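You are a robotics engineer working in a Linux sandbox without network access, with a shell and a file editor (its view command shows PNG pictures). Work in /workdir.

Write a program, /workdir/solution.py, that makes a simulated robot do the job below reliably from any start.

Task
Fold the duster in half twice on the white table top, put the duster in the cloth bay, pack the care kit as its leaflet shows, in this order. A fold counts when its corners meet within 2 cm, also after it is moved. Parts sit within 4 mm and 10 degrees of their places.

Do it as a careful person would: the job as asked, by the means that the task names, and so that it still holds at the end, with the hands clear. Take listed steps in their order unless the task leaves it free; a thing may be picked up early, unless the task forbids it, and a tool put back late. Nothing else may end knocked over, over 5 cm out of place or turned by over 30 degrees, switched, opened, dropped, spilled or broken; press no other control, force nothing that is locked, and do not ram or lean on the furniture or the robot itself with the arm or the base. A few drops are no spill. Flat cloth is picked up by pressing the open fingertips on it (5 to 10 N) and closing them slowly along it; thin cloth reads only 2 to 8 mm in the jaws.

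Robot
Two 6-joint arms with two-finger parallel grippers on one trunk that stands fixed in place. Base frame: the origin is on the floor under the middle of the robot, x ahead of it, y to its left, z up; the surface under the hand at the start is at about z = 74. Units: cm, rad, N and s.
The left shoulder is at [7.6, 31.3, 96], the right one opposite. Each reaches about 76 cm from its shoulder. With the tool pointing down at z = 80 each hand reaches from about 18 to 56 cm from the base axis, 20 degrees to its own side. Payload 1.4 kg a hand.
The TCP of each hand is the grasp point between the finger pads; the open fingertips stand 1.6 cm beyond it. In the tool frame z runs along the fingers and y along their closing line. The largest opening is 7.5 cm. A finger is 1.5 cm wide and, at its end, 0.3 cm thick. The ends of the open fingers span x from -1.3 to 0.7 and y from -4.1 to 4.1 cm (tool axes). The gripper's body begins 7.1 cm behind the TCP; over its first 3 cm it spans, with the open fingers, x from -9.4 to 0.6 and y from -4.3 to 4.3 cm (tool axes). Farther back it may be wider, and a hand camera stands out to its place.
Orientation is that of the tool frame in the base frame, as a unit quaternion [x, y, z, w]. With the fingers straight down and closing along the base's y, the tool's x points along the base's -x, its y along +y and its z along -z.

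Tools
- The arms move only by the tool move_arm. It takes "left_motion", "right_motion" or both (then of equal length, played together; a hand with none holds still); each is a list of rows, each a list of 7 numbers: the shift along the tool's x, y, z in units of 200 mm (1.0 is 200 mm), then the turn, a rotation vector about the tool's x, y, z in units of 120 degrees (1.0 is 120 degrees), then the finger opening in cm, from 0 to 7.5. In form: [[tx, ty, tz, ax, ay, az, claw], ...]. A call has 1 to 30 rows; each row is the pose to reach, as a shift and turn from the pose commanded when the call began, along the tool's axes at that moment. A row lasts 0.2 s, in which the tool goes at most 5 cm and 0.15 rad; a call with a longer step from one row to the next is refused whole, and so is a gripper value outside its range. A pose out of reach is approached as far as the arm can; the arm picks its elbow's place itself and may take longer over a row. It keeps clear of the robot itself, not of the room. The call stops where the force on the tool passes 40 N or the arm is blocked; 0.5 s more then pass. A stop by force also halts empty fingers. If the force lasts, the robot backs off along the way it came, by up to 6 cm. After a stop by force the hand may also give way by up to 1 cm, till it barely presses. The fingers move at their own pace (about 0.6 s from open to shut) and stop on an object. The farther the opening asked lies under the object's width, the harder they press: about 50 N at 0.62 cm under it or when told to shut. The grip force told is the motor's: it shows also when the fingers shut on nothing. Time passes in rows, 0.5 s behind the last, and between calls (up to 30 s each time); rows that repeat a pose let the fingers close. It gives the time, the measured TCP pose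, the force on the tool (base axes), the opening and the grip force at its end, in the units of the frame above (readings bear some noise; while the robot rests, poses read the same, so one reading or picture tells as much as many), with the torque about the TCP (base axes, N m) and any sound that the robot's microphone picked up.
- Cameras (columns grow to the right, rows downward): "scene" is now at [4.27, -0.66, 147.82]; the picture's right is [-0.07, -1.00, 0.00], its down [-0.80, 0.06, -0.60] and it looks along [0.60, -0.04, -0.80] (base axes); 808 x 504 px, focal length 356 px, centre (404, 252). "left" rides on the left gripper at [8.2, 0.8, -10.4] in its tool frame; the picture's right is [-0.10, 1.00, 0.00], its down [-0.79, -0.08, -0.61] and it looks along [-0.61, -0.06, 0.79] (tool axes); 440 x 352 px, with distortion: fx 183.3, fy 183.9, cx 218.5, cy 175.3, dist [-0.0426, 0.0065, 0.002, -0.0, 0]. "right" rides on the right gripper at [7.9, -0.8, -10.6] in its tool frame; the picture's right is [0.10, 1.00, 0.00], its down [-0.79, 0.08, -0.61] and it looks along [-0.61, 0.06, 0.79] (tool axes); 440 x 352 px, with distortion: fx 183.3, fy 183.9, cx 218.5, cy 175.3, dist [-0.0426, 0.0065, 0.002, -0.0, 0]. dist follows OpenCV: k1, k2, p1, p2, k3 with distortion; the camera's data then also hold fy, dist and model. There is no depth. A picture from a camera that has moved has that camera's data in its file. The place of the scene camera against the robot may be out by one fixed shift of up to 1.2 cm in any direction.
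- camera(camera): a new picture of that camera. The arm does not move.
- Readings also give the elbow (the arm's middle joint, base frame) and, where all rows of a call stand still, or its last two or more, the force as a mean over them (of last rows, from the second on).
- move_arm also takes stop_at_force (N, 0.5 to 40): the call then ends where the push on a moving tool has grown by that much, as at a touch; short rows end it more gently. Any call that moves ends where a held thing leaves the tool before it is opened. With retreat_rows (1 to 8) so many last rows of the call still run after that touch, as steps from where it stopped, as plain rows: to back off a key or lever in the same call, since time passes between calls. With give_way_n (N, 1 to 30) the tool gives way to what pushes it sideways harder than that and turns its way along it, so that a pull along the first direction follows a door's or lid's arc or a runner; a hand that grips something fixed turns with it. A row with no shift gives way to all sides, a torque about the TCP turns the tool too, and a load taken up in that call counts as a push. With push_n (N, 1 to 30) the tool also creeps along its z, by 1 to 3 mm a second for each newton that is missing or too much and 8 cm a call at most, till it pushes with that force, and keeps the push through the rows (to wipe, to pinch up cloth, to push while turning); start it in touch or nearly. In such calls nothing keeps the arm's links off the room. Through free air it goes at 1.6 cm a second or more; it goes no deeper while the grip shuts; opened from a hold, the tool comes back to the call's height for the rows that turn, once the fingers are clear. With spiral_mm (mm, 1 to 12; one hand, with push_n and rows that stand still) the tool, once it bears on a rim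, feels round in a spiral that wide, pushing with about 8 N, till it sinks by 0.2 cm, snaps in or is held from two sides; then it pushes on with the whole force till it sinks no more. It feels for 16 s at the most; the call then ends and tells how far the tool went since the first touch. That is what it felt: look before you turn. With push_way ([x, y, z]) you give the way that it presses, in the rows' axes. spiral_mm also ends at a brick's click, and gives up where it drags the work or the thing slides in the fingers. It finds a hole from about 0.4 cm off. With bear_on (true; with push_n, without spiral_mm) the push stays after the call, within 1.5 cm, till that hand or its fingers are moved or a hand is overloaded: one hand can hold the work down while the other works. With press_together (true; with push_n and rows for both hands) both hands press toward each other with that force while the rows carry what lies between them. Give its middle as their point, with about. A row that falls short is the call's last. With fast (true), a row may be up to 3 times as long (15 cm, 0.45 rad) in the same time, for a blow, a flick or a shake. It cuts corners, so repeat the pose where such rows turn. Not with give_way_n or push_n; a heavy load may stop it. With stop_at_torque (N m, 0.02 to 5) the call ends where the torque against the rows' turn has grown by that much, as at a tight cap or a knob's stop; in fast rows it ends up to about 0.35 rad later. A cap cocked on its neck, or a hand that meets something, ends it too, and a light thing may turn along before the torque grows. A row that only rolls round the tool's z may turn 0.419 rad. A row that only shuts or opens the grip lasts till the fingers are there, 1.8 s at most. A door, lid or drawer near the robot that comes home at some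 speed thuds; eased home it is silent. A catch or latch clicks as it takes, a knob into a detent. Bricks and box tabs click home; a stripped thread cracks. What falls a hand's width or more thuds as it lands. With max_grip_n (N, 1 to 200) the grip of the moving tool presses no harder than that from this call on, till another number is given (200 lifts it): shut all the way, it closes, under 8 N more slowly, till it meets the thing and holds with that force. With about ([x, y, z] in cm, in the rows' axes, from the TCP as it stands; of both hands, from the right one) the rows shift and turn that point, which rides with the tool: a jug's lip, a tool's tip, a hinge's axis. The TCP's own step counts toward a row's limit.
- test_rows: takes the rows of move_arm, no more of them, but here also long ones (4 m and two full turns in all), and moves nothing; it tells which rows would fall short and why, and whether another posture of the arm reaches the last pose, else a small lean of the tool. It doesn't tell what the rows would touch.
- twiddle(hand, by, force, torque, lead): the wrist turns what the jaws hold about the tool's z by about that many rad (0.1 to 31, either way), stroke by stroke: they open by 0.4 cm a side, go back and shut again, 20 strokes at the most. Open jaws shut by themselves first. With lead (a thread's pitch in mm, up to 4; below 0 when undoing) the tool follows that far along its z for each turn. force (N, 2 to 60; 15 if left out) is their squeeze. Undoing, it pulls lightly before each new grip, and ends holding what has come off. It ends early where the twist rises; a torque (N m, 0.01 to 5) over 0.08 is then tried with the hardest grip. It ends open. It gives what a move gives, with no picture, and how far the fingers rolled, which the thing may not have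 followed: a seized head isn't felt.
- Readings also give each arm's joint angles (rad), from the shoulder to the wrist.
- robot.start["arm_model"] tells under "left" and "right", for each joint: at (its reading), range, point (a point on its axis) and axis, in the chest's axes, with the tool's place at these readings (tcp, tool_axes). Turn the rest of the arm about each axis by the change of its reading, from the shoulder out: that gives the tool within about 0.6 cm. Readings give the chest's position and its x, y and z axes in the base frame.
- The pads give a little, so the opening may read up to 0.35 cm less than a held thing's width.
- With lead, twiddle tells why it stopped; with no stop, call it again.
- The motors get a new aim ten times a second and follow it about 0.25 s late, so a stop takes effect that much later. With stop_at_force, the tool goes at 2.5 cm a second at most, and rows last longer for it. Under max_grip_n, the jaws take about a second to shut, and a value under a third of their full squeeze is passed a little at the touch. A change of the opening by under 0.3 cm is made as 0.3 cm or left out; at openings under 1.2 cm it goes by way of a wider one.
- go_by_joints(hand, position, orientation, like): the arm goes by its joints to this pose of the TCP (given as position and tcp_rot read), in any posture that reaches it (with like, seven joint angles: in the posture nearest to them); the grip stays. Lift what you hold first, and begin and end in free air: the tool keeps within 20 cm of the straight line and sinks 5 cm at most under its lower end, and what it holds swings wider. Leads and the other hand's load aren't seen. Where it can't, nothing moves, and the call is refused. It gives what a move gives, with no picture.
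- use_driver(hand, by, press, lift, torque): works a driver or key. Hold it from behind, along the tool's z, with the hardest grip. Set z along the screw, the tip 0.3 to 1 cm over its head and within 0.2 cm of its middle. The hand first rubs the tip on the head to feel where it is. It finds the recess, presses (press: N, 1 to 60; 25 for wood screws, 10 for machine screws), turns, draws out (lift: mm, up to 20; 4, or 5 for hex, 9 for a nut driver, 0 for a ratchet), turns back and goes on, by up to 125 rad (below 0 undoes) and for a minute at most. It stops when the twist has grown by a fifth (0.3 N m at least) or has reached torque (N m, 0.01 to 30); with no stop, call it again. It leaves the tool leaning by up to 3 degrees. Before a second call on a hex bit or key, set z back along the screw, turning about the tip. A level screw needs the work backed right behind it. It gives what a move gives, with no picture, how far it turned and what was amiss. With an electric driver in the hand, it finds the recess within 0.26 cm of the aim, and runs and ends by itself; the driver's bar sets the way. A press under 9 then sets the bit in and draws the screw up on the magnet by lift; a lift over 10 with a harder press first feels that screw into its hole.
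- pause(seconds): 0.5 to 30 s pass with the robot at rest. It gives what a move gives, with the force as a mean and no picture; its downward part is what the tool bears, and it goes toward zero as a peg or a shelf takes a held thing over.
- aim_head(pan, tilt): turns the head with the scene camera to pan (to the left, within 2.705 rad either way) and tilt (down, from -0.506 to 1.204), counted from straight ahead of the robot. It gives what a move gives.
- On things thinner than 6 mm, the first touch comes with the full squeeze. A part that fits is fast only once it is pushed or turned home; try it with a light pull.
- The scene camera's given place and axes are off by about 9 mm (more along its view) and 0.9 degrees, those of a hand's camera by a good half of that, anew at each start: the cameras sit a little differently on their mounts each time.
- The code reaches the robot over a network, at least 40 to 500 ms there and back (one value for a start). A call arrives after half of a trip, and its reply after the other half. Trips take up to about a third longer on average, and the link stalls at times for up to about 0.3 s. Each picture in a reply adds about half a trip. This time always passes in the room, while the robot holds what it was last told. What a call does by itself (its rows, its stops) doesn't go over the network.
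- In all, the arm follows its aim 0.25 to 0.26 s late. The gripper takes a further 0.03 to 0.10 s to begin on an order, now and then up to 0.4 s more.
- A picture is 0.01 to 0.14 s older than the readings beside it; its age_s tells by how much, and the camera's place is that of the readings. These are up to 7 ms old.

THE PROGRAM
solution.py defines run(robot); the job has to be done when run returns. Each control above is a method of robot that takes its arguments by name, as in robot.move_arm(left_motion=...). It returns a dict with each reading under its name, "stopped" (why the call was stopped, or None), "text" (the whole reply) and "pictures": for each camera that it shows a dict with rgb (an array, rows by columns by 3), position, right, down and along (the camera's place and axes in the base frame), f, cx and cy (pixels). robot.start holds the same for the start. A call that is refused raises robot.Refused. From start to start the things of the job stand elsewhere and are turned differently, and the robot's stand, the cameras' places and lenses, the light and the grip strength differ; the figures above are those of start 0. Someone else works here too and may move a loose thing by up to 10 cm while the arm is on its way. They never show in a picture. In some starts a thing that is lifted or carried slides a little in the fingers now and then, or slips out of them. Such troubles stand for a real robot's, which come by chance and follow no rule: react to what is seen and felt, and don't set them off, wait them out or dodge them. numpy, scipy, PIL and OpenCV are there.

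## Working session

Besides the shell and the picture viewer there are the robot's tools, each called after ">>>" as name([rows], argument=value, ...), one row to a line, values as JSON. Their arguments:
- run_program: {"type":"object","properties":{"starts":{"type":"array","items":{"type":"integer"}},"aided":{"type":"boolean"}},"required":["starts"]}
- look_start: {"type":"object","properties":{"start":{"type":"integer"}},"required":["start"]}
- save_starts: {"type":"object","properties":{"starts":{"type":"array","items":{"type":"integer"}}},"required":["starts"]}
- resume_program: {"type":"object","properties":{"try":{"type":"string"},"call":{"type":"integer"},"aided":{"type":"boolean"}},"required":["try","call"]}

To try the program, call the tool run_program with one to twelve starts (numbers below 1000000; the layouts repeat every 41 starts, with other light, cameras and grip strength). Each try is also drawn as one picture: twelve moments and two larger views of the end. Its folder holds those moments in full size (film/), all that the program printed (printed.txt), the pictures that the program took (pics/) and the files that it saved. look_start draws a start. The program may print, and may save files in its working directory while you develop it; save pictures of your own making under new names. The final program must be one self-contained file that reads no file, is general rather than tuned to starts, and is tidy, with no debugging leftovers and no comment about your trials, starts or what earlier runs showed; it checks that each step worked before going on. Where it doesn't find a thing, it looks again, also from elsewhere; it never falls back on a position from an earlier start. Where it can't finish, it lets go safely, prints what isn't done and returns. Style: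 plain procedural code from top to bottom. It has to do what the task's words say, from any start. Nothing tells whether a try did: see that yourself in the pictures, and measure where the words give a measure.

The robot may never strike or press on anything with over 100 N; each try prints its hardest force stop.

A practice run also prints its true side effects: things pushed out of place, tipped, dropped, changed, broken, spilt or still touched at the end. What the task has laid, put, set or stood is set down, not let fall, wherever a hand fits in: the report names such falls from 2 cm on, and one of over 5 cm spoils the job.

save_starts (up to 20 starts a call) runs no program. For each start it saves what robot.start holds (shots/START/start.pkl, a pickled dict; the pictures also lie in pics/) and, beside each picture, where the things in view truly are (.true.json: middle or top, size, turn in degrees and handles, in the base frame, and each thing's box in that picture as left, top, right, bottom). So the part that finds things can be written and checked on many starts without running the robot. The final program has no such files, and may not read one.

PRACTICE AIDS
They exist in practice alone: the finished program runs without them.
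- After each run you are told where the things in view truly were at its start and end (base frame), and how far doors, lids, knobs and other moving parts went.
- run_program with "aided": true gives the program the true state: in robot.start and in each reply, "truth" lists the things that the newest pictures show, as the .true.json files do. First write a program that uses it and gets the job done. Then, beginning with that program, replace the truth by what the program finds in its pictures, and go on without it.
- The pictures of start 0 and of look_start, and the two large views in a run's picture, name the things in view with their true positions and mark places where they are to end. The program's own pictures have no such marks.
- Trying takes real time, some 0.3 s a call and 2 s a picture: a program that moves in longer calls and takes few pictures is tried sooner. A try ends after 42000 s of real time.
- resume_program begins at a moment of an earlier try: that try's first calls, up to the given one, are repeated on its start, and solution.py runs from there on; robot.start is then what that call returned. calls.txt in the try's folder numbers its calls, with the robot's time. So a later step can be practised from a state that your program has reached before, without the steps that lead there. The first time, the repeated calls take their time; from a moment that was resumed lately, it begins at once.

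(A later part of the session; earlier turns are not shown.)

```bash
cd /workdir/dev; cat a_core.py
```

```text
"""Folds the duster twice, puts it in the cloth bay and packs the care kit."""
import math
import re

import cv2
import numpy as np
from scipy.optimize import linear_sum_assignment
from scipy.spatial import cKDTree
from scipy.spatial.transform import Rotation

# Lengths are in cm and angles in rad. Poses are (position, axes) in the base frame, corrected by the calibration.
TABLE_Z = 74.0
OPEN = 7.5
UP = np.array([0.0, 0.0, 1.0])
SIDE = {"left": 1.0, "right": -1.0}
TIP = np.array([0.0, 0.0, 1.6])
FINGERS_DOWN = np.diag([-1.0, 1.0, -1.0])

# The arms' build: a yaw joint on a column, three pitch joints, a side joint and a roll joint.
# The columns stand on a plate, given by its front left top corner.
BASE = {"left": np.array([6.0, 30.0, 96.0]), "right": np.array([6.0, -30.0, 96.0])}
PLATE = np.array([16.3, 46.0, 86.0])
WRIST_IN_TOOL = np.array([-4.4, 0.0, -16.64])
UPPER, FORE, WRIST_LINK, SHOULDER_OUT, FORE_BEND = 26.4, 25.22, 7.39, 2.0, 0.2404
LOW = np.array([-2.58, -1.53, 0.55, -1.535, -1.535, -2.059])
HIGH = np.array([2.58, 2.05, 3.054, 1.535, 1.535, 2.059])

S = {}


class Failed(Exception):
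    """A step could not be done."""


# ---------------------------------------------------------------- geometry

def rot(v):
    return cv2.Rodrigues(np.array(v, float))[0]


def rotvec(m):
    return Rotation.from_matrix(m).as_rotvec()


def norm(v):
    return float(np.linalg.norm(v))


def unit(v):
    v = np.asarray(v, float)
    return v / (np.linalg.norm(v, axis=-1, keepdims=True) + 1e-12)


def wrap(angle, period=2 * math.pi):
    return (angle + period / 2) % period - period / 2


def at(xy, z):
    return np.array([xy[0], xy[1], z], float)


def heading(angle):
    return np.array([math.cos(angle), math.sin(angle)])


def angle_of(v):
    return math.atan2(v[1], v[0])


def left_of(v):
    return np.array([-v[1], v[0]])


def chain(a, b):
    return a[0] + a[1] @ b[0], a[1] @ b[1]


def inverse(a):
    return -a[1].T @ a[0], a[1].T


def raised(pose, height):
    return pose[0] + UP * height, pose[1]


def turned(pose, angle):
    return pose[0], pose[1] @ rot([0, 0, angle])


def nudged(pose, change):
    return pose[0] + change[:3], rot(change[3:6]) @ pose[1]


def robust_fit(errors, x, spread, scales):
    """Finds the x near zero (within about spread) that makes most of the errors small; scales narrow down."""
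    x, spread = np.array(x, float), np.asarray(spread, float)
    for scale in scales:
        error = errors(x)
        slope = np.stack([(errors(x + 1e-5 * step) - error) / 1e-5 for step in np.eye(len(x))], 1)
        change = np.zeros(len(x))
        for _ in range(6):
            weighted = slope.T / (scale ** 2 + (error + slope @ change) ** 2)
            change = -np.linalg.solve(weighted @ slope + np.diag(spread ** -2), weighted @ error + x / spread ** 2)
        x += change
    return x


# ---------------------------------------------------------------- the arms' kinematics

def tool(yaw=0.0, pitch=0.0, roll=0.0):
    """Fingers down, then leaning towards the heading yaw by pitch; they close across that heading."""
    return rot([0, 0, yaw]) @ rot([0, -pitch, 0]) @ rot([roll, 0, 0]) @ FINGERS_DOWN


def bearing(hand, p):
    return angle_of(np.asarray(p, float)[:2] - BASE[hand][:2])


def wrist_axes(angles):
    return rot([0, angles[0] - math.pi, 0]) @ rot([angles[1], 0, 0]) @ FINGERS_DOWN @ rot([0, 0, angles[2]])


def wrist_angles(hand, p, R):
    local = rot([0, 0, -bearing(hand, p + R @ WRIST_IN_TOOL)]) @ R
    z = local[:, 2]
    link = unit([z[0], 0, z[2]])
    x = np.array([link[2], 0, -link[0]])
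    return np.array([math.atan2(link[0], link[2]) % (2 * math.pi), math.asin(np.clip(z[1], -1, 1)),
                     math.atan2(np.cross(x, local[:, 0]) @ z, x @ local[:, 0])])


def wrist_pose(hand, p, angles):
    local = wrist_axes(angles)
    across = -(local @ WRIST_IN_TOOL)[1] / max(norm((p - BASE[hand])[:2]), 1e-6)
    return rot([0, 0, bearing(hand, p) - math.asin(np.clip(across, -1, 1))]) @ local


def joints_for(hand, p, R):
    w = p + R @ WRIST_IN_TOOL - BASE[hand]
    aim, side, roll = wrist_angles(hand, p, R)
    out = norm(w[:2]) - WRIST_LINK * math.sin(aim) - SHOULDER_OUT
    high = w[2] - WRIST_LINK * math.cos(aim)
    bend = math.acos(np.clip((out ** 2 + high ** 2 - UPPER ** 2 - FORE ** 2) / (2 * UPPER * FORE), -1, 1))
    shoulder = math.atan2(out, high) - math.atan2(FORE * math.sin(bend), UPPER + FORE * math.cos(bend))
    elbow = bend + FORE_BEND
    return np.array([angle_of(w), shoulder, elbow, wrap(aim - shoulder - elbow), side, roll])


def pose_for(hand, q):
    links = ((UPPER, q[1]), (FORE, q[1] + q[2] - FORE_BEND), (WRIST_LINK, q[1] + q[2] + q[3]))
    wrist = [SHOULDER_OUT + sum(size * math.sin(a) for size, a in links), 0,
             sum(size * math.cos(a) for size, a in links)]
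    turn = rot([0, 0, q[0]])
    R = turn @ wrist_axes([q[1] + q[2] + q[3], q[4], q[5]])
    return BASE[hand] + turn @ wrist - R @ WRIST_IN_TOOL, R


def true_pose(hand, read):
    """Where the tool really is when the motors read this pose."""
    fix = S["fix"][hand]
    return chain(chain(fix["base"], pose_for(hand, joints_for(hand, *read) + fix["joints"])), fix["tool"])


def motor_joints(hand, p, R):
    fix = S["fix"][hand]
    return joints_for(hand, *chain(chain(inverse(fix["base"]), (p, R)), inverse(fix["tool"]))) - fix["joints"]


def margin(hand, p, R, joints=slice(6)):
    """How far the nearest joint is from its limit at this pose; below zero it is out of reach."""
    q = motor_joints(hand, p, R)
    return float(np.minimum(q - LOW, HIGH - q)[joints].min())


# ---------------------------------------------------------------- moving

def note(reply):
    S["last"] = reply
    for hand in SIDE:
        S["read"][hand] = (np.array(reply[hand + "_position"], float),
                           Rotation.from_quat(reply[hand + "_tcp_rot"]).as_matrix())
        S["pose"][hand] = true_pose(hand, S["read"][hand])
    return reply


def resync(*hands):
    """Takes the pose that a hand has reached as the one commanded."""
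    for hand in hands:
        S["sent"][hand], S["aim"][hand] = S["read"][hand], S["pose"][hand]


def other_hand(hand):
    return "left" if hand == "right" else "right"


def gap(hand):
    return S["last"][hand + "_finger_gap"]


def row_of(step, opening):
    return [float(v) for v in (*step[0] / 20, *rotvec(step[1]) / math.radians(120), opening)]


def play(frames, **options):
    """Runs rows given as {hand: (position, axes, opening)}; tells whether all of them ran in full."""
    frames = rows_through(frames, 14.0 if options.get("fast") else 4.6)
    for first in range(0, len(frames), 30):
        chunk = frames[first:first + 30]
        motions, sent = {}, {}
        for hand in chunk[0]:
            motions[hand + "_motion"] = []
            for p, R, opening in (frame[hand] for frame in chunk):
                sent[hand] = pose_for(hand, motor_joints(hand, p, R))
                motions[hand + "_motion"].append(row_of(chain(inverse(S["sent"][hand]), sent[hand]), opening))
        reply = note(S["robot"].move_arm(**motions, **options))
        whole = not reply["stopped"] and "hand out of reach" not in reply["text"]
        for hand, (p, R, opening) in chunk[-1].items():
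            S["grip"][hand], S["sent"][hand], S["aim"][hand] = opening, sent[hand], (p, R)
            if not whole or "push_n" in options or norm(p - S["pose"][hand][0]) > 6:
                resync(hand)
        if not whole:
            print("   PLAY", reply["stopped"], [l for l in reply["text"].split("\n") if "out of reach" in l])  # DEV
            return False
    return True


def rows_through(frames, step=4.6):
    """Fills in rows between frames so that no hand passes the limits of a row."""
    last = {hand: S["aim"][hand] for hand in frames[0]}
    rows = []
    for frame in frames:
        turns = {hand: rotvec(last[hand][1].T @ frame[hand][1]) for hand in frame}
        count = max(1, *(math.ceil(max(norm(frame[hand][0] - last[hand][0]) / step, norm(turns[hand]) / 0.135))
                         for hand in frame))
        for share in np.arange(1, count + 1) / count:
            rows.append({hand: (last[hand][0] + (p - last[hand][0]) * share,
                                last[hand][1] @ rot(turns[hand] * share), opening)
                         for hand, (p, _, opening) in frame.items()})
        last = {hand: frame[hand][:2] for hand in frame}
    return rows


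def reachable_pose(hand, p, angles):
    """The pose with these wrist angles, the fingers leaning outwards as much as the reach needs."""
    for lean in np.arange(0, 1.5, 0.015):
        R = wrist_pose(hand, p, angles - [lean, 0, 0])
        if margin(hand, p, R, slice(1, 4)) > 0.04:
            return R
    return wrist_pose(hand, p, angles)


def frames_along(ways, step=4.0):
    """Frames that take each hand through its list of (position, axes); the hands pass their way points together."""
    last = {hand: (S["aim"][hand][0], wrist_angles(hand, *S["aim"][hand])) for hand in ways}
    frames = []
    for goals in zip(*ways.values()):
        goals = {hand: (p, wrist_angles(hand, p, R)) for hand, (p, R) in zip(ways, goals)}
        count = max(1, *(math.ceil(max(norm(p - last[hand][0]) / step, np.abs(a - last[hand][1]).max() / 0.115))
                         for hand, (p, a) in goals.items()))
        for share in np.arange(1, count + 1) / count:
            frame = {}
            for hand, (p, angles) in goals.items():
                p0, angles0 = last[hand]
                between = p0 + (p - p0) * share
                frame[hand] = (between, reachable_pose(hand, between, angles0 + (angles - angles0) * share),
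                               S["grip"][hand])
            frames.append(frame)
        last = goals
    return frames


def travel(ways, step=4.0, **options):
    return play(frames_along(ways, step), **options)


def accepted(ways):
    """Asks the robot whether the hands could take their ways, from the second pose on, without meeting the robot itself."""
    motions = {hand + "_motion": [row_of(chain(inverse(S["sent"][hand]), pose_for(hand, motor_joints(hand, *pose))),
                                         S["grip"][hand]) for pose in way] for hand, way in ways.items()}
    for rows in motions.values():
        for before, row in zip(rows, rows[1:]):
            if math.dist(before[3:6], row[3:6]) > 1.5:
                row[3:6] = (row[3:6] - 3 * unit(row[3:6])).tolist()
    short = " ".join(re.findall(r"fall short: row ([\d, ]+)", S["robot"].test_rows(**motions)["text"]))
    return all(row == "1" for row in re.findall(r"\d+", short))


def has_room(hand, pose, spare=0.7):
    """Whether the hand keeps clear of the robot's own body at this pose, with some room to spare."""
    p, R = pose
    if p[0] > 33 or p[2] > 98 and abs(p[1]) > 50:
        return True
    half_rolled = turned((p + [10, 0, 8], R), -0.6 * wrist_angles(hand, p, R)[2])
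    return accepted({hand: [half_rolled, (p + [6, 0, 6], R), (p + [0, 0, 3], R), (p - [spare, 0, 0], R)]})


def with_room(hand, pose):
    """The same pose, moved as far ahead as it takes to clear the robot's own body."""
    return next(moved for moved in ((pose[0] + [ahead, 0, 0], pose[1]) for ahead in range(0, 32, 2))
                if has_room(hand, moved))


def straight(hand, p, R=None, step=3.0, rest=0, **options):
    """Moves in a straight line without changing the lean for the sake of reach."""
    frame = {hand: (np.asarray(p, float), S["aim"][hand][1] if R is None else R, S["grip"][hand])}
    return play(rows_through([frame], step) + [frame] * rest, **options)


def set_grip(hands, openings, **options):
    return play([{hand: (*S["aim"][hand], opening) for hand in hands} for opening in openings], **options)


def park(*hands):
    """Lifts the hands and takes them to the sides, out of the scene camera's way."""
    ways = {}
    for hand in hands:
        p, R = S["aim"][hand]
        rest = (np.array([22.0, 52.0 * SIDE[hand], 100.0]), tool(0.9 * SIDE[hand], 0.1))
        if norm(p - rest[0]) > 3:
            up = with_room(hand, (at(p, max(p[2], 94.0)), R))
            ways[hand] = [up, (np.array([max(up[0][0], 30.0), up[0][1], up[0][2]]), R) if abs(p[1]) < 44 else up, rest]
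    if ways and not travel(ways):
        for hand, way in ways.items():
            if not travel({hand: [(S["aim"][hand][0] + [6, 0, 3], S["aim"][hand][1]), way[-1]]}):
                regain_posture(hand, way[-1])


def regain_posture(hand, pose):
    """Takes an arm that is stuck, as with its elbow bent the wrong way, to this pose by its joints."""
    q = motor_joints(hand, *pose)
    p, R = pose_for(hand, q)
    try:
        note(S["robot"].go_by_joints(hand=hand, position=p.tolist(), like=np.insert(q, 2, 0.0).tolist(),
                                     orientation=Rotation.from_matrix(R).as_quat().tolist()))
    except S["robot"].Refused as refusal:
        print("The arm cannot be moved by its joints:", refusal)
    resync(hand)


# ---------------------------------------------------------------- cameras

def camera_of(shot):
    axes = np.array([shot["right"], shot["down"], shot["along"]], float).T
    return {"pose": (np.array(shot["position"], float), Rotation.from_matrix(axes).as_matrix()),
            "f": np.array([shot["f"], shot.get("fy", shot["f"])], float),
            "c": np.array([shot["cx"], shot["cy"]], float),
            "dist": np.array(shot.get("dist", np.zeros(5)), float), "rgb": np.asarray(shot["rgb"], np.uint8)}


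def raw_picture(name):
    reply = S["robot"].camera(camera=name)
    S["truth"] = {t["name"]: t for t in reply.get("truth", [])}  # DEV
    return dict(camera_of(reply["pictures"][name]), name=name, gap=gap(name) if name in SIDE else None)


def calibrated(cam):
    """The same picture with the camera's true pose; of a hand's camera also with the tool's pose at that moment."""
    fix = S["fix"][cam["name"]]
    if cam["name"] == "scene":
        return dict(cam, pose=nudged(cam["pose"], fix))
    held_at = true_pose(cam["name"], chain(cam["pose"], inverse(fix["told mount"])))
    return dict(cam, pose=chain(held_at, fix["mount"]), tool=held_at)


def picture(name):
    return calibrated(raw_picture(name))


def distort(xy, k):
    x, y = xy[..., 0], xy[..., 1]
    r2 = np.minimum(x * x + y * y, 3.5)
    radial = 1 + r2 * (k[0] + r2 * (k[1] + r2 * k[4]))
    return np.stack([x * radial + 2 * k[2] * x * y + k[3] * (r2 + 2 * x * x),
                     y * radial + k[2] * (r2 + 2 * y * y) + 2 * k[3] * x * y], -1)


def project(cam, points):
    q = (np.asarray(points, float) - cam["pose"][0]) @ cam["pose"][1]
    return distort(q[..., :2] / np.maximum(q[..., 2:], 0.01), cam["dist"]) * cam["f"] + cam["c"]


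def sights(cam, pixels):
    """The unit rays through these pixels in the camera's own axes."""
    seen = (np.asarray(pixels, float) - cam["c"]) / cam["f"]
    xy = seen.copy()
    for _ in range(8):
        xy += seen - distort(xy, cam["dist"])
    return unit(np.concatenate([xy, np.ones_like(xy[..., :1])], -1))


def on_plane(cam, pixels, z):
    p, R = cam["pose"]
    rays = sights(cam, pixels) @ R.T
    return p + rays * ((z - p[2]) / np.minimum(rays[..., 2], -1e-3))[..., None]


def sample(image, pixels, outside=None):
    """The image's values at these pixels; beyond its border outside, or else the border's."""
    pixels = np.clip(pixels, -1e4, 1e4).astype(np.float32)
    flat = pixels.reshape(-1, 2)
    padded = np.zeros((-(-len(flat) // 256) * 256, 2), np.float32)
    padded[:len(flat)] = flat
    border = cv2.BORDER_REPLICATE if outside is None else cv2.BORDER_CONSTANT
    values = cv2.remap(image, padded.reshape(-1, 256, 2), None, cv2.INTER_LINEAR, borderMode=border,
                       borderValue=[outside or 0] * 4)
    return values.reshape(-1, *image.shape[2:])[:len(flat)].reshape(pixels.shape[:-1] + image.shape[2:])
```

```bash
cd /workdir/dev; sed -n 1,520p e_cloth.py
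```

```text
# ---------------------------------------------------------------- seeing the duster

CLOTH = 28.8
CLOTH_Z = TABLE_Z + 0.15
SPACING = 0.25


def cloth_mask(view, pale=False):
    """Which pixels show the orange duster. Seen at a flat angle it is pale; against the caddy's card it must not be."""
    view = leaving_out(view, [placed(PARTS[name]["edges"][0], pose) for name, pose in S["parts"].items()])
    caddy = np.vstack([placed(CADDY["edges"][0] * [1, 1, up], S["caddy"]) for up in (0, 1)])
    off_caddy = leaving_out(view, [caddy])["free"] > 0
    red, yellow, _ = np.moveaxis(cv2.GaussianBlur(view["tones"], (0, 0), 0.6), -1, 0)
    core = (red > 0.26) & (red < 0.72) & (yellow > np.where(off_caddy, 0.3 if pale else 0.52, 0.6))
    core = cv2.dilate(cv2.morphologyEx(np.uint8(core), cv2.MORPH_OPEN, np.ones((2, 2))), np.ones((5, 5)))
    return core * (red + yellow > np.where(off_caddy, 0.45 if pale else 0.55, 0.9)) * view["free"]


def cloth_outline(view):
    """The duster's outline on the table, anticlockwise in even steps; or None."""
    x, y = (middle + np.arange(-half, half, 0.125) for middle, half in zip(S["table"], TABLE_HALF + 2))
    places = np.stack(np.broadcast_arrays(x, y[:, None], CLOTH_Z), -1)
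    covered = sample(np.float32(cloth_mask(view)), project(view, places), 0)
    contours = cv2.findContours(np.uint8(cv2.GaussianBlur(covered, (0, 0), 1.0) > 0.45), cv2.RETR_EXTERNAL,
                                cv2.CHAIN_APPROX_NONE)[0]
    largest = max(contours, key=cv2.contourArea, default=None)
    if largest is None or cv2.contourArea(largest) < 12 * 64:
        return None
    points = places[largest[:, 0, 1], largest[:, 0, 0], :2]
    points = points if cv2.contourArea(largest, oriented=True) > 0 else points[::-1]
    points = sum(np.roll(points, shift, 0) for shift in (-1, 0, 1)) / 3
    way = np.append(0, np.cumsum(np.linalg.norm(np.diff(points, axis=0), axis=1)))
    return np.stack([np.interp(np.arange(0, way[-1], SPACING), way, column) for column in points.T], 1)


def area_of(outline):
    return cv2.contourArea(np.float32(outline))


def see_cloth(tag=""):
    """The duster's outline from the head; if it does not show there, from the hands that are free."""
    view = look("scene")
    outline = cloth_outline(view)
    top(tag, view, outline)  # DEV
    for hand in SIDE:
        if outline is None and not any(map(has_cloth, SIDE)):
            views = overviews(at(S["zone"] + [8, 20 * SIDE[hand]], TABLE_Z), hand)
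            outlines = [cloth_outline(view) for view in views]
            outline = max((one for one in outlines if one is not None), key=area_of, default=None)
    if outline is None:
        raise Failed("the duster is not to be found")
    return outline


def line_of(points):
    """The line through these points: a point on it, its direction, and their mean distance from it."""
    _, sizes, axes = np.linalg.svd(points - points.mean(0), full_matrices=False)
    return points.mean(0), axes[0] * np.sign(axes[0] @ (points[-1] - points[0])), sizes[1] / math.sqrt(len(points))


def leg_of(outline, corner, way, first, last):
    """The outline between two distances from a corner, anticlockwise (way 1) or clockwise."""
    return outline[(corner["index"] + int(way) * np.arange(round(first / SPACING), round(last / SPACING))) % len(outline)]


def corner_at(outline, index, first, last):
    """The corner at this point of the outline, judged by its legs between two distances from there: its tip, the way
    into the cloth, and a flaw below 1 if it is square. Legs that begin farther off pass over a dog-ear."""
    corner = {"index": index, "tip": outline[index], "legs": last}
    (a, along_a, rough_a), (b, along_b, rough_b) = (line_of(leg_of(outline, corner, way, first, last)) for way in (1, -1))
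    angle = wrap(angle_of(along_b) - angle_of(along_a))
    corner["inward"] = heading(angle_of(along_a) + angle % (2 * math.pi) / 2)
    if not 0.6 < angle < 2.5:
        return dict(corner, flaw=9.0)
    crossing = a + along_a * np.linalg.solve(np.column_stack([along_a, -along_b]), b - a)[0]
    blunt = max(0.0, norm(crossing - corner["tip"]) - first + 0.55)
    flaw = norm([(angle - math.pi / 2) / 0.5, max(rough_a, rough_b) / 0.25, blunt / 0.9, 0.6 * (first > 1)])
    tip = corner["tip"] + (crossing - corner["tip"]) * (flaw < 1) * (1.0 if first > 1 else 0.5)
    return dict(corner, tip=tip, flaw=flaw, ear=math.sqrt(2) * np.linalg.norm(outline - tip, axis=1).min())


def corners_of(outline):
    """The corners at all points where the outline sticks out."""
    ahead, behind = np.roll(outline, -8, 0) - outline, outline - np.roll(outline, 8, 0)
    bend = np.arctan2(behind[:, 0] * ahead[:, 1] - behind[:, 1] * ahead[:, 0], (ahead * behind).sum(1))
    sharpest = np.max([np.roll(bend, shift) for shift in range(-7, 8)], 0)
    legs = [(0.75, 4.75), (2.75, 7.0)] + [(5.5, 11.0)] * (openness(outline) > 0.76)
    return [min((corner_at(outline, i, *leg) for leg in legs), key=lambda corner: corner["flaw"])
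            for i in np.nonzero((bend == sharpest) & (bend > 0.6))[0]]


def corner_in(view, corner, reach, z=CLOTH_Z):
    """Fits a right angle to the duster in a close picture, within reach of this corner. Gives it, or None."""
    legs = corner.get("legs", 4.75)
    steps = np.arange(-reach - legs - 1.5, reach + legs + 1.5, 0.1)
    pixels = project(view, np.stack(np.broadcast_arrays(corner["tip"][0] + steps, corner["tip"][1] + steps[:, None], z), -1))
    free = sample(view["free"], pixels, 0)
    inside = cv2.GaussianBlur((2 * sample(np.float32(cloth_mask(view, True)), pixels, 0) - 1) * free, (0, 0), 2.0)
    shifts, best = grid((-reach, -reach), (reach, reach), 0.1), (0.55, None)
    lengths, depths = np.repeat(np.linspace(0.18, 0.95, 13) * legs, 6), np.tile(np.linspace(-0.75, 0.75, 6), 13)
    for turn in np.linspace(-8, 8, 13) / legs ** 2:
        a, b = (heading(angle_of(corner["inward"]) + turn + side * math.pi / 4) for side in (1, -1))
        probes = np.vstack([np.outer(lengths, a) + np.outer(depths, b), np.outer(lengths, b) + np.outer(depths, a)])
        scores = (sample(inside, (shifts[:, None] + probes - steps[0]) / 0.1) * np.tile(np.sign(depths), 2)).mean(1)
        scores -= 0.02 * np.linalg.norm(shifts, axis=1) + 0.05 * abs(turn)
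        if scores.max() > best[0]:
            shift = shifts[scores.argmax()]
            blunt = sample(inside, (shift + np.array([[1.1, 1.1], [1.7, 0.5], [0.5, 1.7]]) @ [a, b] - steps[0]) / 0.1).mean() < 0
            best = (scores.max(), dict(corner, tip=corner["tip"] + shift, inward=unit(a + b), blunt=blunt, fit=scores.max()))
    found = best[1] or corner  # DEV
    keep(view, view["name"] + "_corner", [at(found["tip"] + 3 * k * heading(angle_of(found["inward"]) + s * math.pi / 4), z) for k in (0, 1) for s in (1, -1)])  # DEV
    print("corner", view["name"], "%.2f" % best[0], corner["tip"], found["tip"] - corner["tip"], "%.2f" % wrap(angle_of(found["inward"]) - angle_of(corner["inward"])), near_corner(found["tip"]), "BLUNT" * int(found.get("blunt", 0)))  # DEV
    return best[1]


def rectangle_of(outline):
    """The rectangle round an outline: its middle, its long side's heading (ahead or to the right), length and width."""
    middle, sizes, angle = cv2.minAreaRect(np.float32(outline))
    angle = wrap(math.radians(angle + 90 * (sizes[1] > sizes[0])) + math.pi / 4, math.pi) - math.pi / 4
    return np.array(middle), angle, max(sizes), min(sizes)


def openness(outline):
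    return area_of(outline) / CLOTH ** 2


# ---------------------------------------------------------------- holding the duster

# A scoop has one fingertip on the table this far outside an edge, and the other on the cloth this far inside it.
OUTSIDE, DEEP = 1.2, 4.0
# The hands scoop an edge this far in from its corners, and pinch a corner this far from its tip.
INSET, OFF_TIP = 1.5, 2.7
# Held by a hem, the duster hangs this long.
HANGS = 25.8
# One layer reads less than this between the fingers when it is pinched from above, and when it is scooped.
TOP_LAYER, ONE_LAYER = 0.225, 0.26
# Laying an end down, the fingers trail by this angle and stop this far short of its place.
TRAIL, HELD = 0.65, 2.3
# The hands keep an edge taut by drawing this much apart.
TAUT = 0.6


class LostHold(Exception):
    """The duster is not in the fingers as it should be."""


def has_cloth(hand):
    return S["grip"][hand] < 0.5 and gap(hand) > max(0.07, S["grip"][hand] + 0.03)


def tip_of(hand):
    return placed(TIP, S["pose"][hand])


def between_hands():
    return (tip_of("left") - tip_of("right"))[:2]


def holding(hand, spot, height, R, towards=None):
    """The pose with the fingertips at this height over spot, leaning outwards as far as the reach needs."""
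    tip = at(spot, S["felt table"][hand] + height)
    axis = at(left_of(heading(bearing(hand, spot)) if towards is None else towards), 0)
    for lean in np.arange(0, 1.2, 0.025):
        leant = rot(-lean * axis) @ R
        if margin(hand, tip - leant @ TIP, leant, slice(1, 4)) > 0.1:
            break
    return tip - leant @ TIP, leant


def pitch_for(span):
    """How far two hands that face each other lean apart, with their fingertips this far from each other."""
    return max(0.22, 1.12 - 0.045 * span)


def facing(end, ahead, span, stations):
    """The ways of both hands, facing each other across a line that runs ahead to end, through stations: how far
    short of that end, how high, and how much the fingers trail."""
    along = left_of(ahead)
    return {hand: [holding(hand, end + side * span / 2 * along - short * ahead, height,
                           rot(at(along * sum(trail), 0)) @ tool(angle_of(-side * along), pitch_for(span)), ahead)
                   for short, height, *trail in stations] for hand, side in SIDE.items()}


def abreast(stations, span):
    """The same over the zone, through stations (how far from its near end, how high)."""
    return facing(S["zone"], heading(0), span, [(-x, height) for x, height in stations])


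def in_caddy_frame(spots):
    return (spots - S["caddy"][0][:2]) @ S["caddy"][1][:2, :2]


def level_at(spot):
    """How high over the table the duster rests at this spot."""
    x, y = in_caddy_frame(spot)
    if abs(x) > CADDY_HALF[0] or abs(y) > CADDY_HALF[1]:
        return 0.0
    return FLOOR_Z if x > BAY_X - BAY_HALF else FOAM_Z


def cloth_obstacles():
    """What a hand has to keep off when it reaches for the duster, which may lie on the caddy or in its bay."""
    things = obstacles(("duster", "caddy", "bay"))
    pieces = [(-11, 0, 6.35, 11, FOAM_Z - 0.6)] + [(BAY_X + 10.8 * x, 10.8 * y, 0.5 + 10.5 * abs(y), 0.5 + 10.5 * abs(x), RIM_Z)
                                                   for x, y in ((1, 0), (-1, 0), (0, 1), (0, -1))]
    for k, (x, y, half_x, half_y, height) in enumerate(pieces):
        things[k] = (chain(S["caddy"], (np.array([x, y, 0]), np.eye(3))), np.array([half_x, half_y, height]), False)
    return things


def pinching(hand, spot, yaws, pitch):
    """The first pose with both fingertips on spot, closing across one of yaws and clear of everything; or None."""
    things = cloth_obstacles()
    for yaw in yaws:
        for lean in sorted(pitch + np.arange(-0.7, 0.6, 0.1), key=lambda lean: abs(lean - pitch - 0.01)):
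            R = tool(yaw, lean)
            pose = (at(spot, TABLE_Z + level_at(spot) + 0.7 * abs(math.sin(lean))) - R @ TIP, R)
            if -0.55 < lean < 0.75 and min(margin(hand, *raised(pose, up)) for up in (0, 5)) > 0.08 and \
                    clearance(placed(hand_points(5.5), raised(pose, 0.3)), things) > 0.6 and has_room(hand, pose):
                return pose
    return None


def hold_at(hand, spot, yaws, pitch, opening=DEEP + OUTSIDE, corner=None, still=(0, 0)):
    """A plan for a pinch, or None if the hand cannot get there. The hand's camera will aim it by the corner. The
    finger on the side that still points to keeps its place while they close."""
    pose = pinching(hand, spot, yaws, pitch)
    return pose and {"pose": pose, "spot": spot, "yaws": np.array(yaws), "pitch": pitch, "opening": opening,
                     "corner": corner, "still": np.array(still)}


def corner_hold(hand, corner, way, pitch, inset, depth, outside=OUTSIDE):
    """The plan for pinching the edge that leaves a corner anticlockwise (way 1) or clockwise: inset along that edge,
    with one fingertip at this depth inside it and the other one outside."""
    along, inward = (heading(angle_of(corner["inward"]) + side * way * math.pi / 4) for side in (-1, 1))
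    return hold_at(hand, corner["tip"] + along * inset + inward * (depth - outside) / 2,
                   angle_of(along) + np.array([0, 0.25, -0.25]), pitch, depth + outside, corner, inward * (outside > 0))


def fit_together(holds):
    """Whether both hands can take their holds, and the poses a little higher, without meeting each other."""
    if not all(holds.values()):
        return False
    poses = {hand: holds[hand]["pose"] for hand in SIDE}
    clouds = [placed(hand_points(5.5), pose) for pose in poses.values()]
    nearer = 0.5 * unit(poses["right"][0] - poses["left"][0]) - [0, 1.2, 0]
    places = {hand: [poses[hand][0] + nearer * side * inward + UP * up
                     for inward, up in ((-6, 14), (1, 14), (1, 9), (1, 5), (1, 0.5))] for hand, side in SIDE.items()}
    ways = {hand: [(p, reachable_pose(hand, p, wrist_angles(hand, *poses[hand]))) for p in places[hand]] for hand in SIDE}
    return cKDTree(clouds[0]).query(clouds[1])[0].min() > 2.5 and accepted(ways)


def approach(goals):
    """Takes the empty hands over everything to these poses; one after the other if they meet on the way."""
    ways = {hand: way_over(hand, goal) for hand, goal in goals.items()}
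    if not travel({hand: way[:1] * (max(map(len, ways.values())) - len(way)) + way for hand, way in ways.items()}):
        withdraw([hand for hand in SIDE if not has_cloth(hand)])
        if not all(go_over(hand, goal) for hand, goal in sorted(goals.items(), key=lambda pair: -pair[1][0][0])):
            raise LostHold


def press(frames, force, **options):
    """Runs the rows with the fingertips pressed on what lies under them."""
    down = np.mean([R.T @ -UP for _, R, _ in frames[0].values()], 0)
    return play(frames, push_n=force, push_way=[float(v) for v in unit(down)], **options)


def give_of(hand, pose):
    """How far a pressed arm gives: outwards, and along its fingers."""
    return 0.018 * (pose[0] - BASE[hand])[:2] + 1.3 * pose[1][:2, 2]


def bear_evenly(poses, force):
    """Presses the open fingertips down at these poses and rolls the hands till both tips bear alike."""
    shifts = {hand: -give_of(hand, pose) for hand, pose in poses.items()}
    turns = {hand: at(0.025 * left_of(heading(bearing(hand, p))), 0) for hand, (p, R) in poses.items()}
    gains, levers = {hand: 0.02 for hand in poses}, {hand: 0.0 for hand in poses}
    for rows in (7, 3, 3, 3, 3, 3):
        press([{hand: (S["aim"][hand][0] + at(shifts[hand] * share, -0.04 * (k + 1)),
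                       rot(turns[hand] * share) @ S["aim"][hand][1], S["grip"][hand]) for hand in poses}
               for k, share in enumerate(np.linspace(0, 1, rows) if rows > 3 else np.ones(rows))], force)
        bearing_well = []
        for hand, pose in poses.items():
            axis = unit(np.cross(pose[1][:, 1], UP))
            twist, load = axis @ S["last"][hand + "_wrist_torque"], S["last"][hand + "_ft_force"][2]
            lever = np.clip(100 * twist / max(load, 3.0) / (S["grip"][hand] / 2), -1, 1)
            gains[hand] *= 0.55 if lever * levers[hand] < -0.1 else 1.0
            shifts[hand], turns[hand] = 0.5 * (placed(TIP, pose) - tip_of(hand))[:2], gains[hand] * lever * axis
            levers[hand] = lever
            bearing_well.append(abs(lever) < 0.45 and load > 0.7 * force)
            print("   bear", hand, "%.2f" % lever, load, -2 * shifts[hand])  # DEV
        if all(bearing_well):
            break
    for hand, pose in poses.items():
        S["felt table"][hand] = TABLE_Z + np.clip((tip_of(hand) - placed(TIP, pose))[2] - 0.1, -0.7, 0.7)


def pinch(holds, force, lead):
    """Pinches up the cloth as planned and lifts it a little. A fingertip sticks on the table, so the soft arms can be
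    told to go inwards by lead beforehand, and to lean that way."""
    poses, openings = ({hand: hold[key] for hand, hold in holds.items()} for key in ("pose", "opening"))
    if not play(rows_through([{hand: (*raised(pose, up), openings[hand]) for hand, pose in poses.items()}
                              for up in (3.0, 1.2, 0.8)], 3.0)):
        raise LostHold
    behind = {hand: np.clip(S["aim"][hand][0] - S["pose"][hand][0], -0.8, 0.8) for hand in poses}
    play([{hand: (p + behind[hand] * [1, 1, 0.5] + UP * 0.5, R, openings[hand]) for hand, (p, R) in poses.items()}] * 2)
    bear_evenly(poses, force)
    down = {hand: tip_of(hand) - placed(TIP, pose) for hand, pose in poses.items()}  # DEV
    for _ in range(3):
        openings = {hand: min(openings[hand], gap(hand)) * (gap(hand) > 0.5) for hand in poses}
        shares = [0, 0] * (lead > 0) + [*np.linspace(0, 1, round(max(openings.values()) / 0.4) + 1), 1]
        if press([{hand: (S["aim"][hand][0] + at(holds[hand]["still"] * (lead + share * opening / 2), -0.04 * (k + 1)),
                          rot(at(0.01 * lead * left_of(holds[hand]["still"]), 0)) @ S["aim"][hand][1],
                          float(opening * (1 - share))) for hand, opening in openings.items()}
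                  for k, share in enumerate(shares)], force):
            break
        lead = 0.0
    S["grip"].update({hand: 0.0 for hand in poses})
    got = {hand: tip_of(hand) - placed(TIP, pose) for hand, pose in poses.items()}  # DEV
    play(rows_through([{hand: (*raised(S["aim"][hand], 4.0), 0.0) for hand in poses}] * 2, 2.0))
    resync(*poses)
    if max(map(gap, poses)) > 0.5:
        set_grip(poses, [0.0] * 4)
    picture(list(poses)[0])  # DEV
    for hand in poses: print("   pinch", hand, placed(TIP, poses[hand])[:2], "open %.1f" % holds[hand]["opening"], "down", down[hand], "got", got[hand], "gap", gap(hand), near_corner3(tip_of(hand)))  # DEV


def aimed(hand, hold, layers, reach=2.5):
    """The same plan after a look with the hand's camera; None if the duster is no longer there, or its corner is
    not found where several layers are to be taken."""
    view, corner, spot = look(hand), hold["corner"], hold["spot"]
    z = CLOTH_Z + 0.1 * (layers - 1) + level_at(spot)
    seen = corner and corner_in(view, corner, reach, z)
    if seen is None:
        pixels = project(view, np.column_stack([grid(spot - 3.5, spot + 3.5, 0.5), np.full(225, z)]))
        covered = sample(np.float32(cloth_mask(view, True)), pixels, 0).sum()
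        return hold if covered >= 0.15 * sample(view["free"], pixels, 0).sum() and layers == 1 else None
    turn = wrap(angle_of(seen["inward"]) - angle_of(corner["inward"]))
    R = rot([0, 0, turn])[:2, :2]
    return hold_at(hand, seen["tip"] + R @ (spot - corner["tip"]), hold["yaws"] + turn, hold["pitch"], hold["opening"],
                   seen, R @ hold["still"]) or (hold if layers == 1 else None)


def hovering(hold):
    """The pose over a hold from which the hand's camera also sees its corner."""
    p, R = hold["pose"]
    to_corner = hold["corner"]["tip"] - hold["spot"] if hold["corner"] else np.zeros(2)
    return p + at(unit(to_corner) * max(0.3 * norm(to_corner), norm(to_corner) - 2.5), 5.0), R


def next_try(hold, layers, too_thick):
    """The plan after a pinch that got nothing: it reaches farther in; or that got too much: it moves along the edge."""
    if too_thick:
        return dict(hold, opening=hold["opening"] - 0.5, spot=hold["spot"] + 2 * heading(hold["yaws"][0]))
    more, steady = (0.8, 0.5) if layers == 1 else (0.1 * layers, 1.0)
    return dict(hold, opening=min(OPEN, hold["opening"] + more), spot=hold["spot"] + more / 2 * hold["still"],
                still=steady * hold["still"])


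def take_up(holds, force=6, layers=1):
    """The hands go to their holds and pinch up the duster, trying again where they get nothing, or more than the top
    layer that they were meant to take. Gives the holds taken."""
    S["grip"].update({hand: hold["opening"] for hand, hold in holds.items()})
    approach({hand: hovering(hold) for hand, hold in holds.items()})
    hands = list(holds)
    for tries in range(3 + 2 * (layers > 1)):
        holds = dict(holds, **{hand: aimed(hand, holds[hand], layers) for hand in hands})
        if not all(holds.values()):
            break
        pinch({hand: holds[hand] for hand in hands}, force, 1.6 * (layers == 2))
        too_thick = [hand for hand in hands if tries < 2 and holds[hand]["corner"] and not holds[hand]["still"].any()
                     and gap(hand) > TOP_LAYER]
        if too_thick:
            print("   too thick", too_thick)  # DEV
            travel({hand: [raised(S["aim"][hand], -1.8)] for hand in too_thick}, 1.0)
            let_go(*too_thick, wide=4.0)
        hands = [hand for hand in holds if not has_cloth(hand) or gap(hand) < 0.12 * (layers > 1)]
        if not hands:
            return holds
        holds.update({hand: next_try(holds[hand], layers, hand in too_thick) for hand in hands})
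        play([{hand: (*hovering(holds[hand]), holds[hand]["opening"]) for hand in hands}] * 3)
    raise LostHold


def carry_cloth(ways, step=3.0):
    """Takes the hands that hold the duster along their ways. After a stop they go on if they still hold it."""
    frames = rows_through(frames_along(ways, step))
    for _ in range(4):
        if play(frames) or not all(map(has_cloth, ways)):
            break
        nearest = np.argmin([sum(norm(frame[hand][0] - S["pose"][hand][0]) for hand in ways) for frame in frames])
        frames = frames[min(nearest + 2, len(frames) - 1):]
    if not all(has_cloth(hand) and norm(way[-1][0] - S["pose"][hand][0]) < 8 for hand, way in ways.items()):
        raise LostHold


def let_go(*hands, wide=3.0):
    """Opens the fingers close over the table and lifts them off the cloth."""
    play([{hand: (*raised(S["aim"][hand], 0.05 * k), wide * min(k, 5) / 5) for hand in hands} for k in range(1, 7)])
    travel({hand: [raised(S["aim"][hand], 7.0)] for hand in hands}, step=2.5)


def withdraw(hands=tuple(SIDE)):
    """Takes the hands up and apart, then out of the head's view."""
    ways = {}
    for hand in hands:
        p, R = S["aim"][hand]
        if abs(p[1]) < 40:
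            away = p + [max(0.0, 28 - p[0]), 8 * SIDE[hand], 7 * (p[2] < 92)]
            ways[hand] = [(away, wrist_pose(hand, away, wrist_angles(hand, p, R)))]
    if ways:
        travel(ways)
    park(*hands)


def trailing_way(hand):
    """A way that lifts the duster off the table and draws it across the zone, so that its farthest corner trails."""
    side, here = SIDE[hand], tip_of(hand)[:2]
    first, last = S["zone"] + [7, -16 * side], S["zone"] + [12, 18 * side]
    way = [(here, 8 + 2 * level_at(here)), (0.6 * here + 0.4 * (S["zone"] + [12, 0]), 28), (first + [2, 6 * side], 39), (first, 39),
           (0.9 * first + 0.1 * last, 34), (0.1 * first + 0.9 * last, 4), (last, 2)]
    return [holding(hand, spot, height, tool(-0.7 * side, 0.3)) for spot, height in way]


def lay_aside():
    """After a mishap: lays down in the zone what a hand still holds, and takes the hands away."""
    resync(*SIDE)
    holders = [hand for hand in SIDE if has_cloth(hand)]
    high = any(tip_of(hand)[2] > TABLE_Z + 8 for hand in holders)
    if len(holders) == 2 and high:
        travel(abreast([(2, 20), (20, 2)], max(11.0, norm(between_hands()) - 1)))
    empty = [hand for hand in SIDE if hand not in holders]
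    S["grip"].update({hand: 3.0 for hand in empty})
    withdraw(empty)
    if len(holders) == 1 and high:
        travel({holders[0]: trailing_way(holders[0])})
    if holders:
        travel({hand: [raised(S["aim"][hand], min(0.0, TABLE_Z + level_at(tip_of(hand)[:2]) + 2 - tip_of(hand)[2]))]
                for hand in holders})
        let_go(*holders)
    withdraw()


# ---------------------------------------------------------------- spreading the duster

def hanging_stations(x):
    """Stations that lift the duster from where the hands hold it till it hangs free at x."""
    here = (tip_of("left") + tip_of("right"))[0] / 2 - S["zone"][0]
    return [(0.85 * here + 0.15 * x, 13), (0.4 * here + 0.6 * x, 25), (x, HANGS + 4)]


def lay_out(span, length=None):
    """Lifts the duster by both hands and lays it down going away from the robot, so that its lower end trails.
    If it is not known how long it hangs, the hands first draw it taut."""
    first, last = (max(21.0 - S["zone"][0], -7), (1.5, 1.6)) if length else (-4.0, (3, 2.2))
    carry_cloth(abreast(hanging_stations(first), span))
    while span - norm(between_hands()) < 1.2 and span < 40 and not length:
        span += 2.5
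        carry_cloth(abreast([(first, HANGS + 4)], span))
    if not length:
        span = norm(between_hands())
        length = HANGS - 6 * (span > 31)
    print("taut at", round(norm(between_hands()), 1), gap("left"), gap("right"))  # DEV
    # The lower end first only grazes the table, so that it trails and does not tuck under.
    graze = [(first, length + 0.8)] * 4 + [(5, length - 0.9), (9, length - 3)]
    carry_cloth(abreast(graze + [(length + last[0], last[1])], span), 2.0)
    S["trailing"] = S["zone"]


def edge_hold(hand, corner, way, pitch, top_only):
    """The plan for taking an edge at its corner, or beside a dog-ear. With both fingertips on the cloth it takes only
    the top layer."""
    inset = corner["ear"] + 1 if corner.get("ear", 0) > 2.4 else INSET
    return corner_hold(hand, corner, way, pitch, *((inset + 0.6, 5.7, -0.5) if top_only else (inset, DEEP)))


def by_edge(outline, corners):
    """Hangs the duster by the corners of an edge that faces the robot. If it lay open, it is then folded in half;
    else it is laid out again."""
    top_only, pitch = openness(outline) < 0.6, pitch_for(norm(corners["left"]["tip"] - corners["right"]["tip"]) - 2 * INSET)
    holds = {hand: edge_hold(hand, corner, SIDE[hand], pitch, top_only) for hand, corner in corners.items()}
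    if not fit_together(holds):
        return False
    top("edge", pts=[hold["spot"] for hold in holds.values()], outline=outline); print("EDGE", top_only)  # DEV
    if openness(outline) > 0.72: mark("edge%d" % _N[0])  # DEV
    seen = [hold["corner"] for hold in take_up(holds).values()]
    length, span = norm(seen[0]["tip"] - seen[1]["tip"]), norm(between_hands())
    whole = openness(outline) > 0.72 and length > CLOTH - 0.6 and span > 25 and not any(corner.get("blunt", True) for corner in seen)
    print("   edge %.2f span %.2f" % (length, span), whole, gap("left"), gap("right"))  # DEV
    if not (whole and max(map(gap, SIDE)) < ONE_LAYER and first_fold(span + TAUT)):
        lay_out(span, HANGS - top_only)
        smooth_far_hem()
    return True


def smooth_far_hem():
    """Lets go of the hem by which the duster was laid out, and pats its corners flat."""
    held = (tip_of("left") + tip_of("right"))[:2] / 2
    slip_off(heading(0), min(5.0, S["table"][0] + 9 - held[0]))
    far = {hand: corner_in(look(hand), corner, 2.0) for hand, corner in end_corners(held + [HELD, 0], heading(0), CLOTH).items()}
    print("SMOOTH", tr())  # DEV
    if any(far.values()):
        pat({hand: corner for hand, corner in far.items() if corner})


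def turn_out(near, far, holds, mirrored):
    """The near hand takes a corner, the other one the edge beside it. They hang the duster and lay it out sideways,
    so that the corner's other edge comes to face the robot."""
    take_up(holds)
    side, span = SIDE[near], np.clip(norm(between_hands()), 17.0, 19.5)
    across, out = heading(-0.44 * side), heading(1.13 * side)
    inner = np.array([max(32.5, S["zone"][0] + 3), max(-10.0, S["table"][1] - 7) if near == "left" else 10.0])
    start, way = (inner - out * 2, out) if mirrored else (inner + out * (HANGS + 3), -out)

    def ways(stations):
        return {near: [holding(near, spot, height, tool(angle_of(across), 0.3)) for spot, height in stations],
                far: [holding(far, spot + span * across, max(height, 3.5), tool(bearing(far, spot + span * across)))
                      for spot, height in stations]}
```

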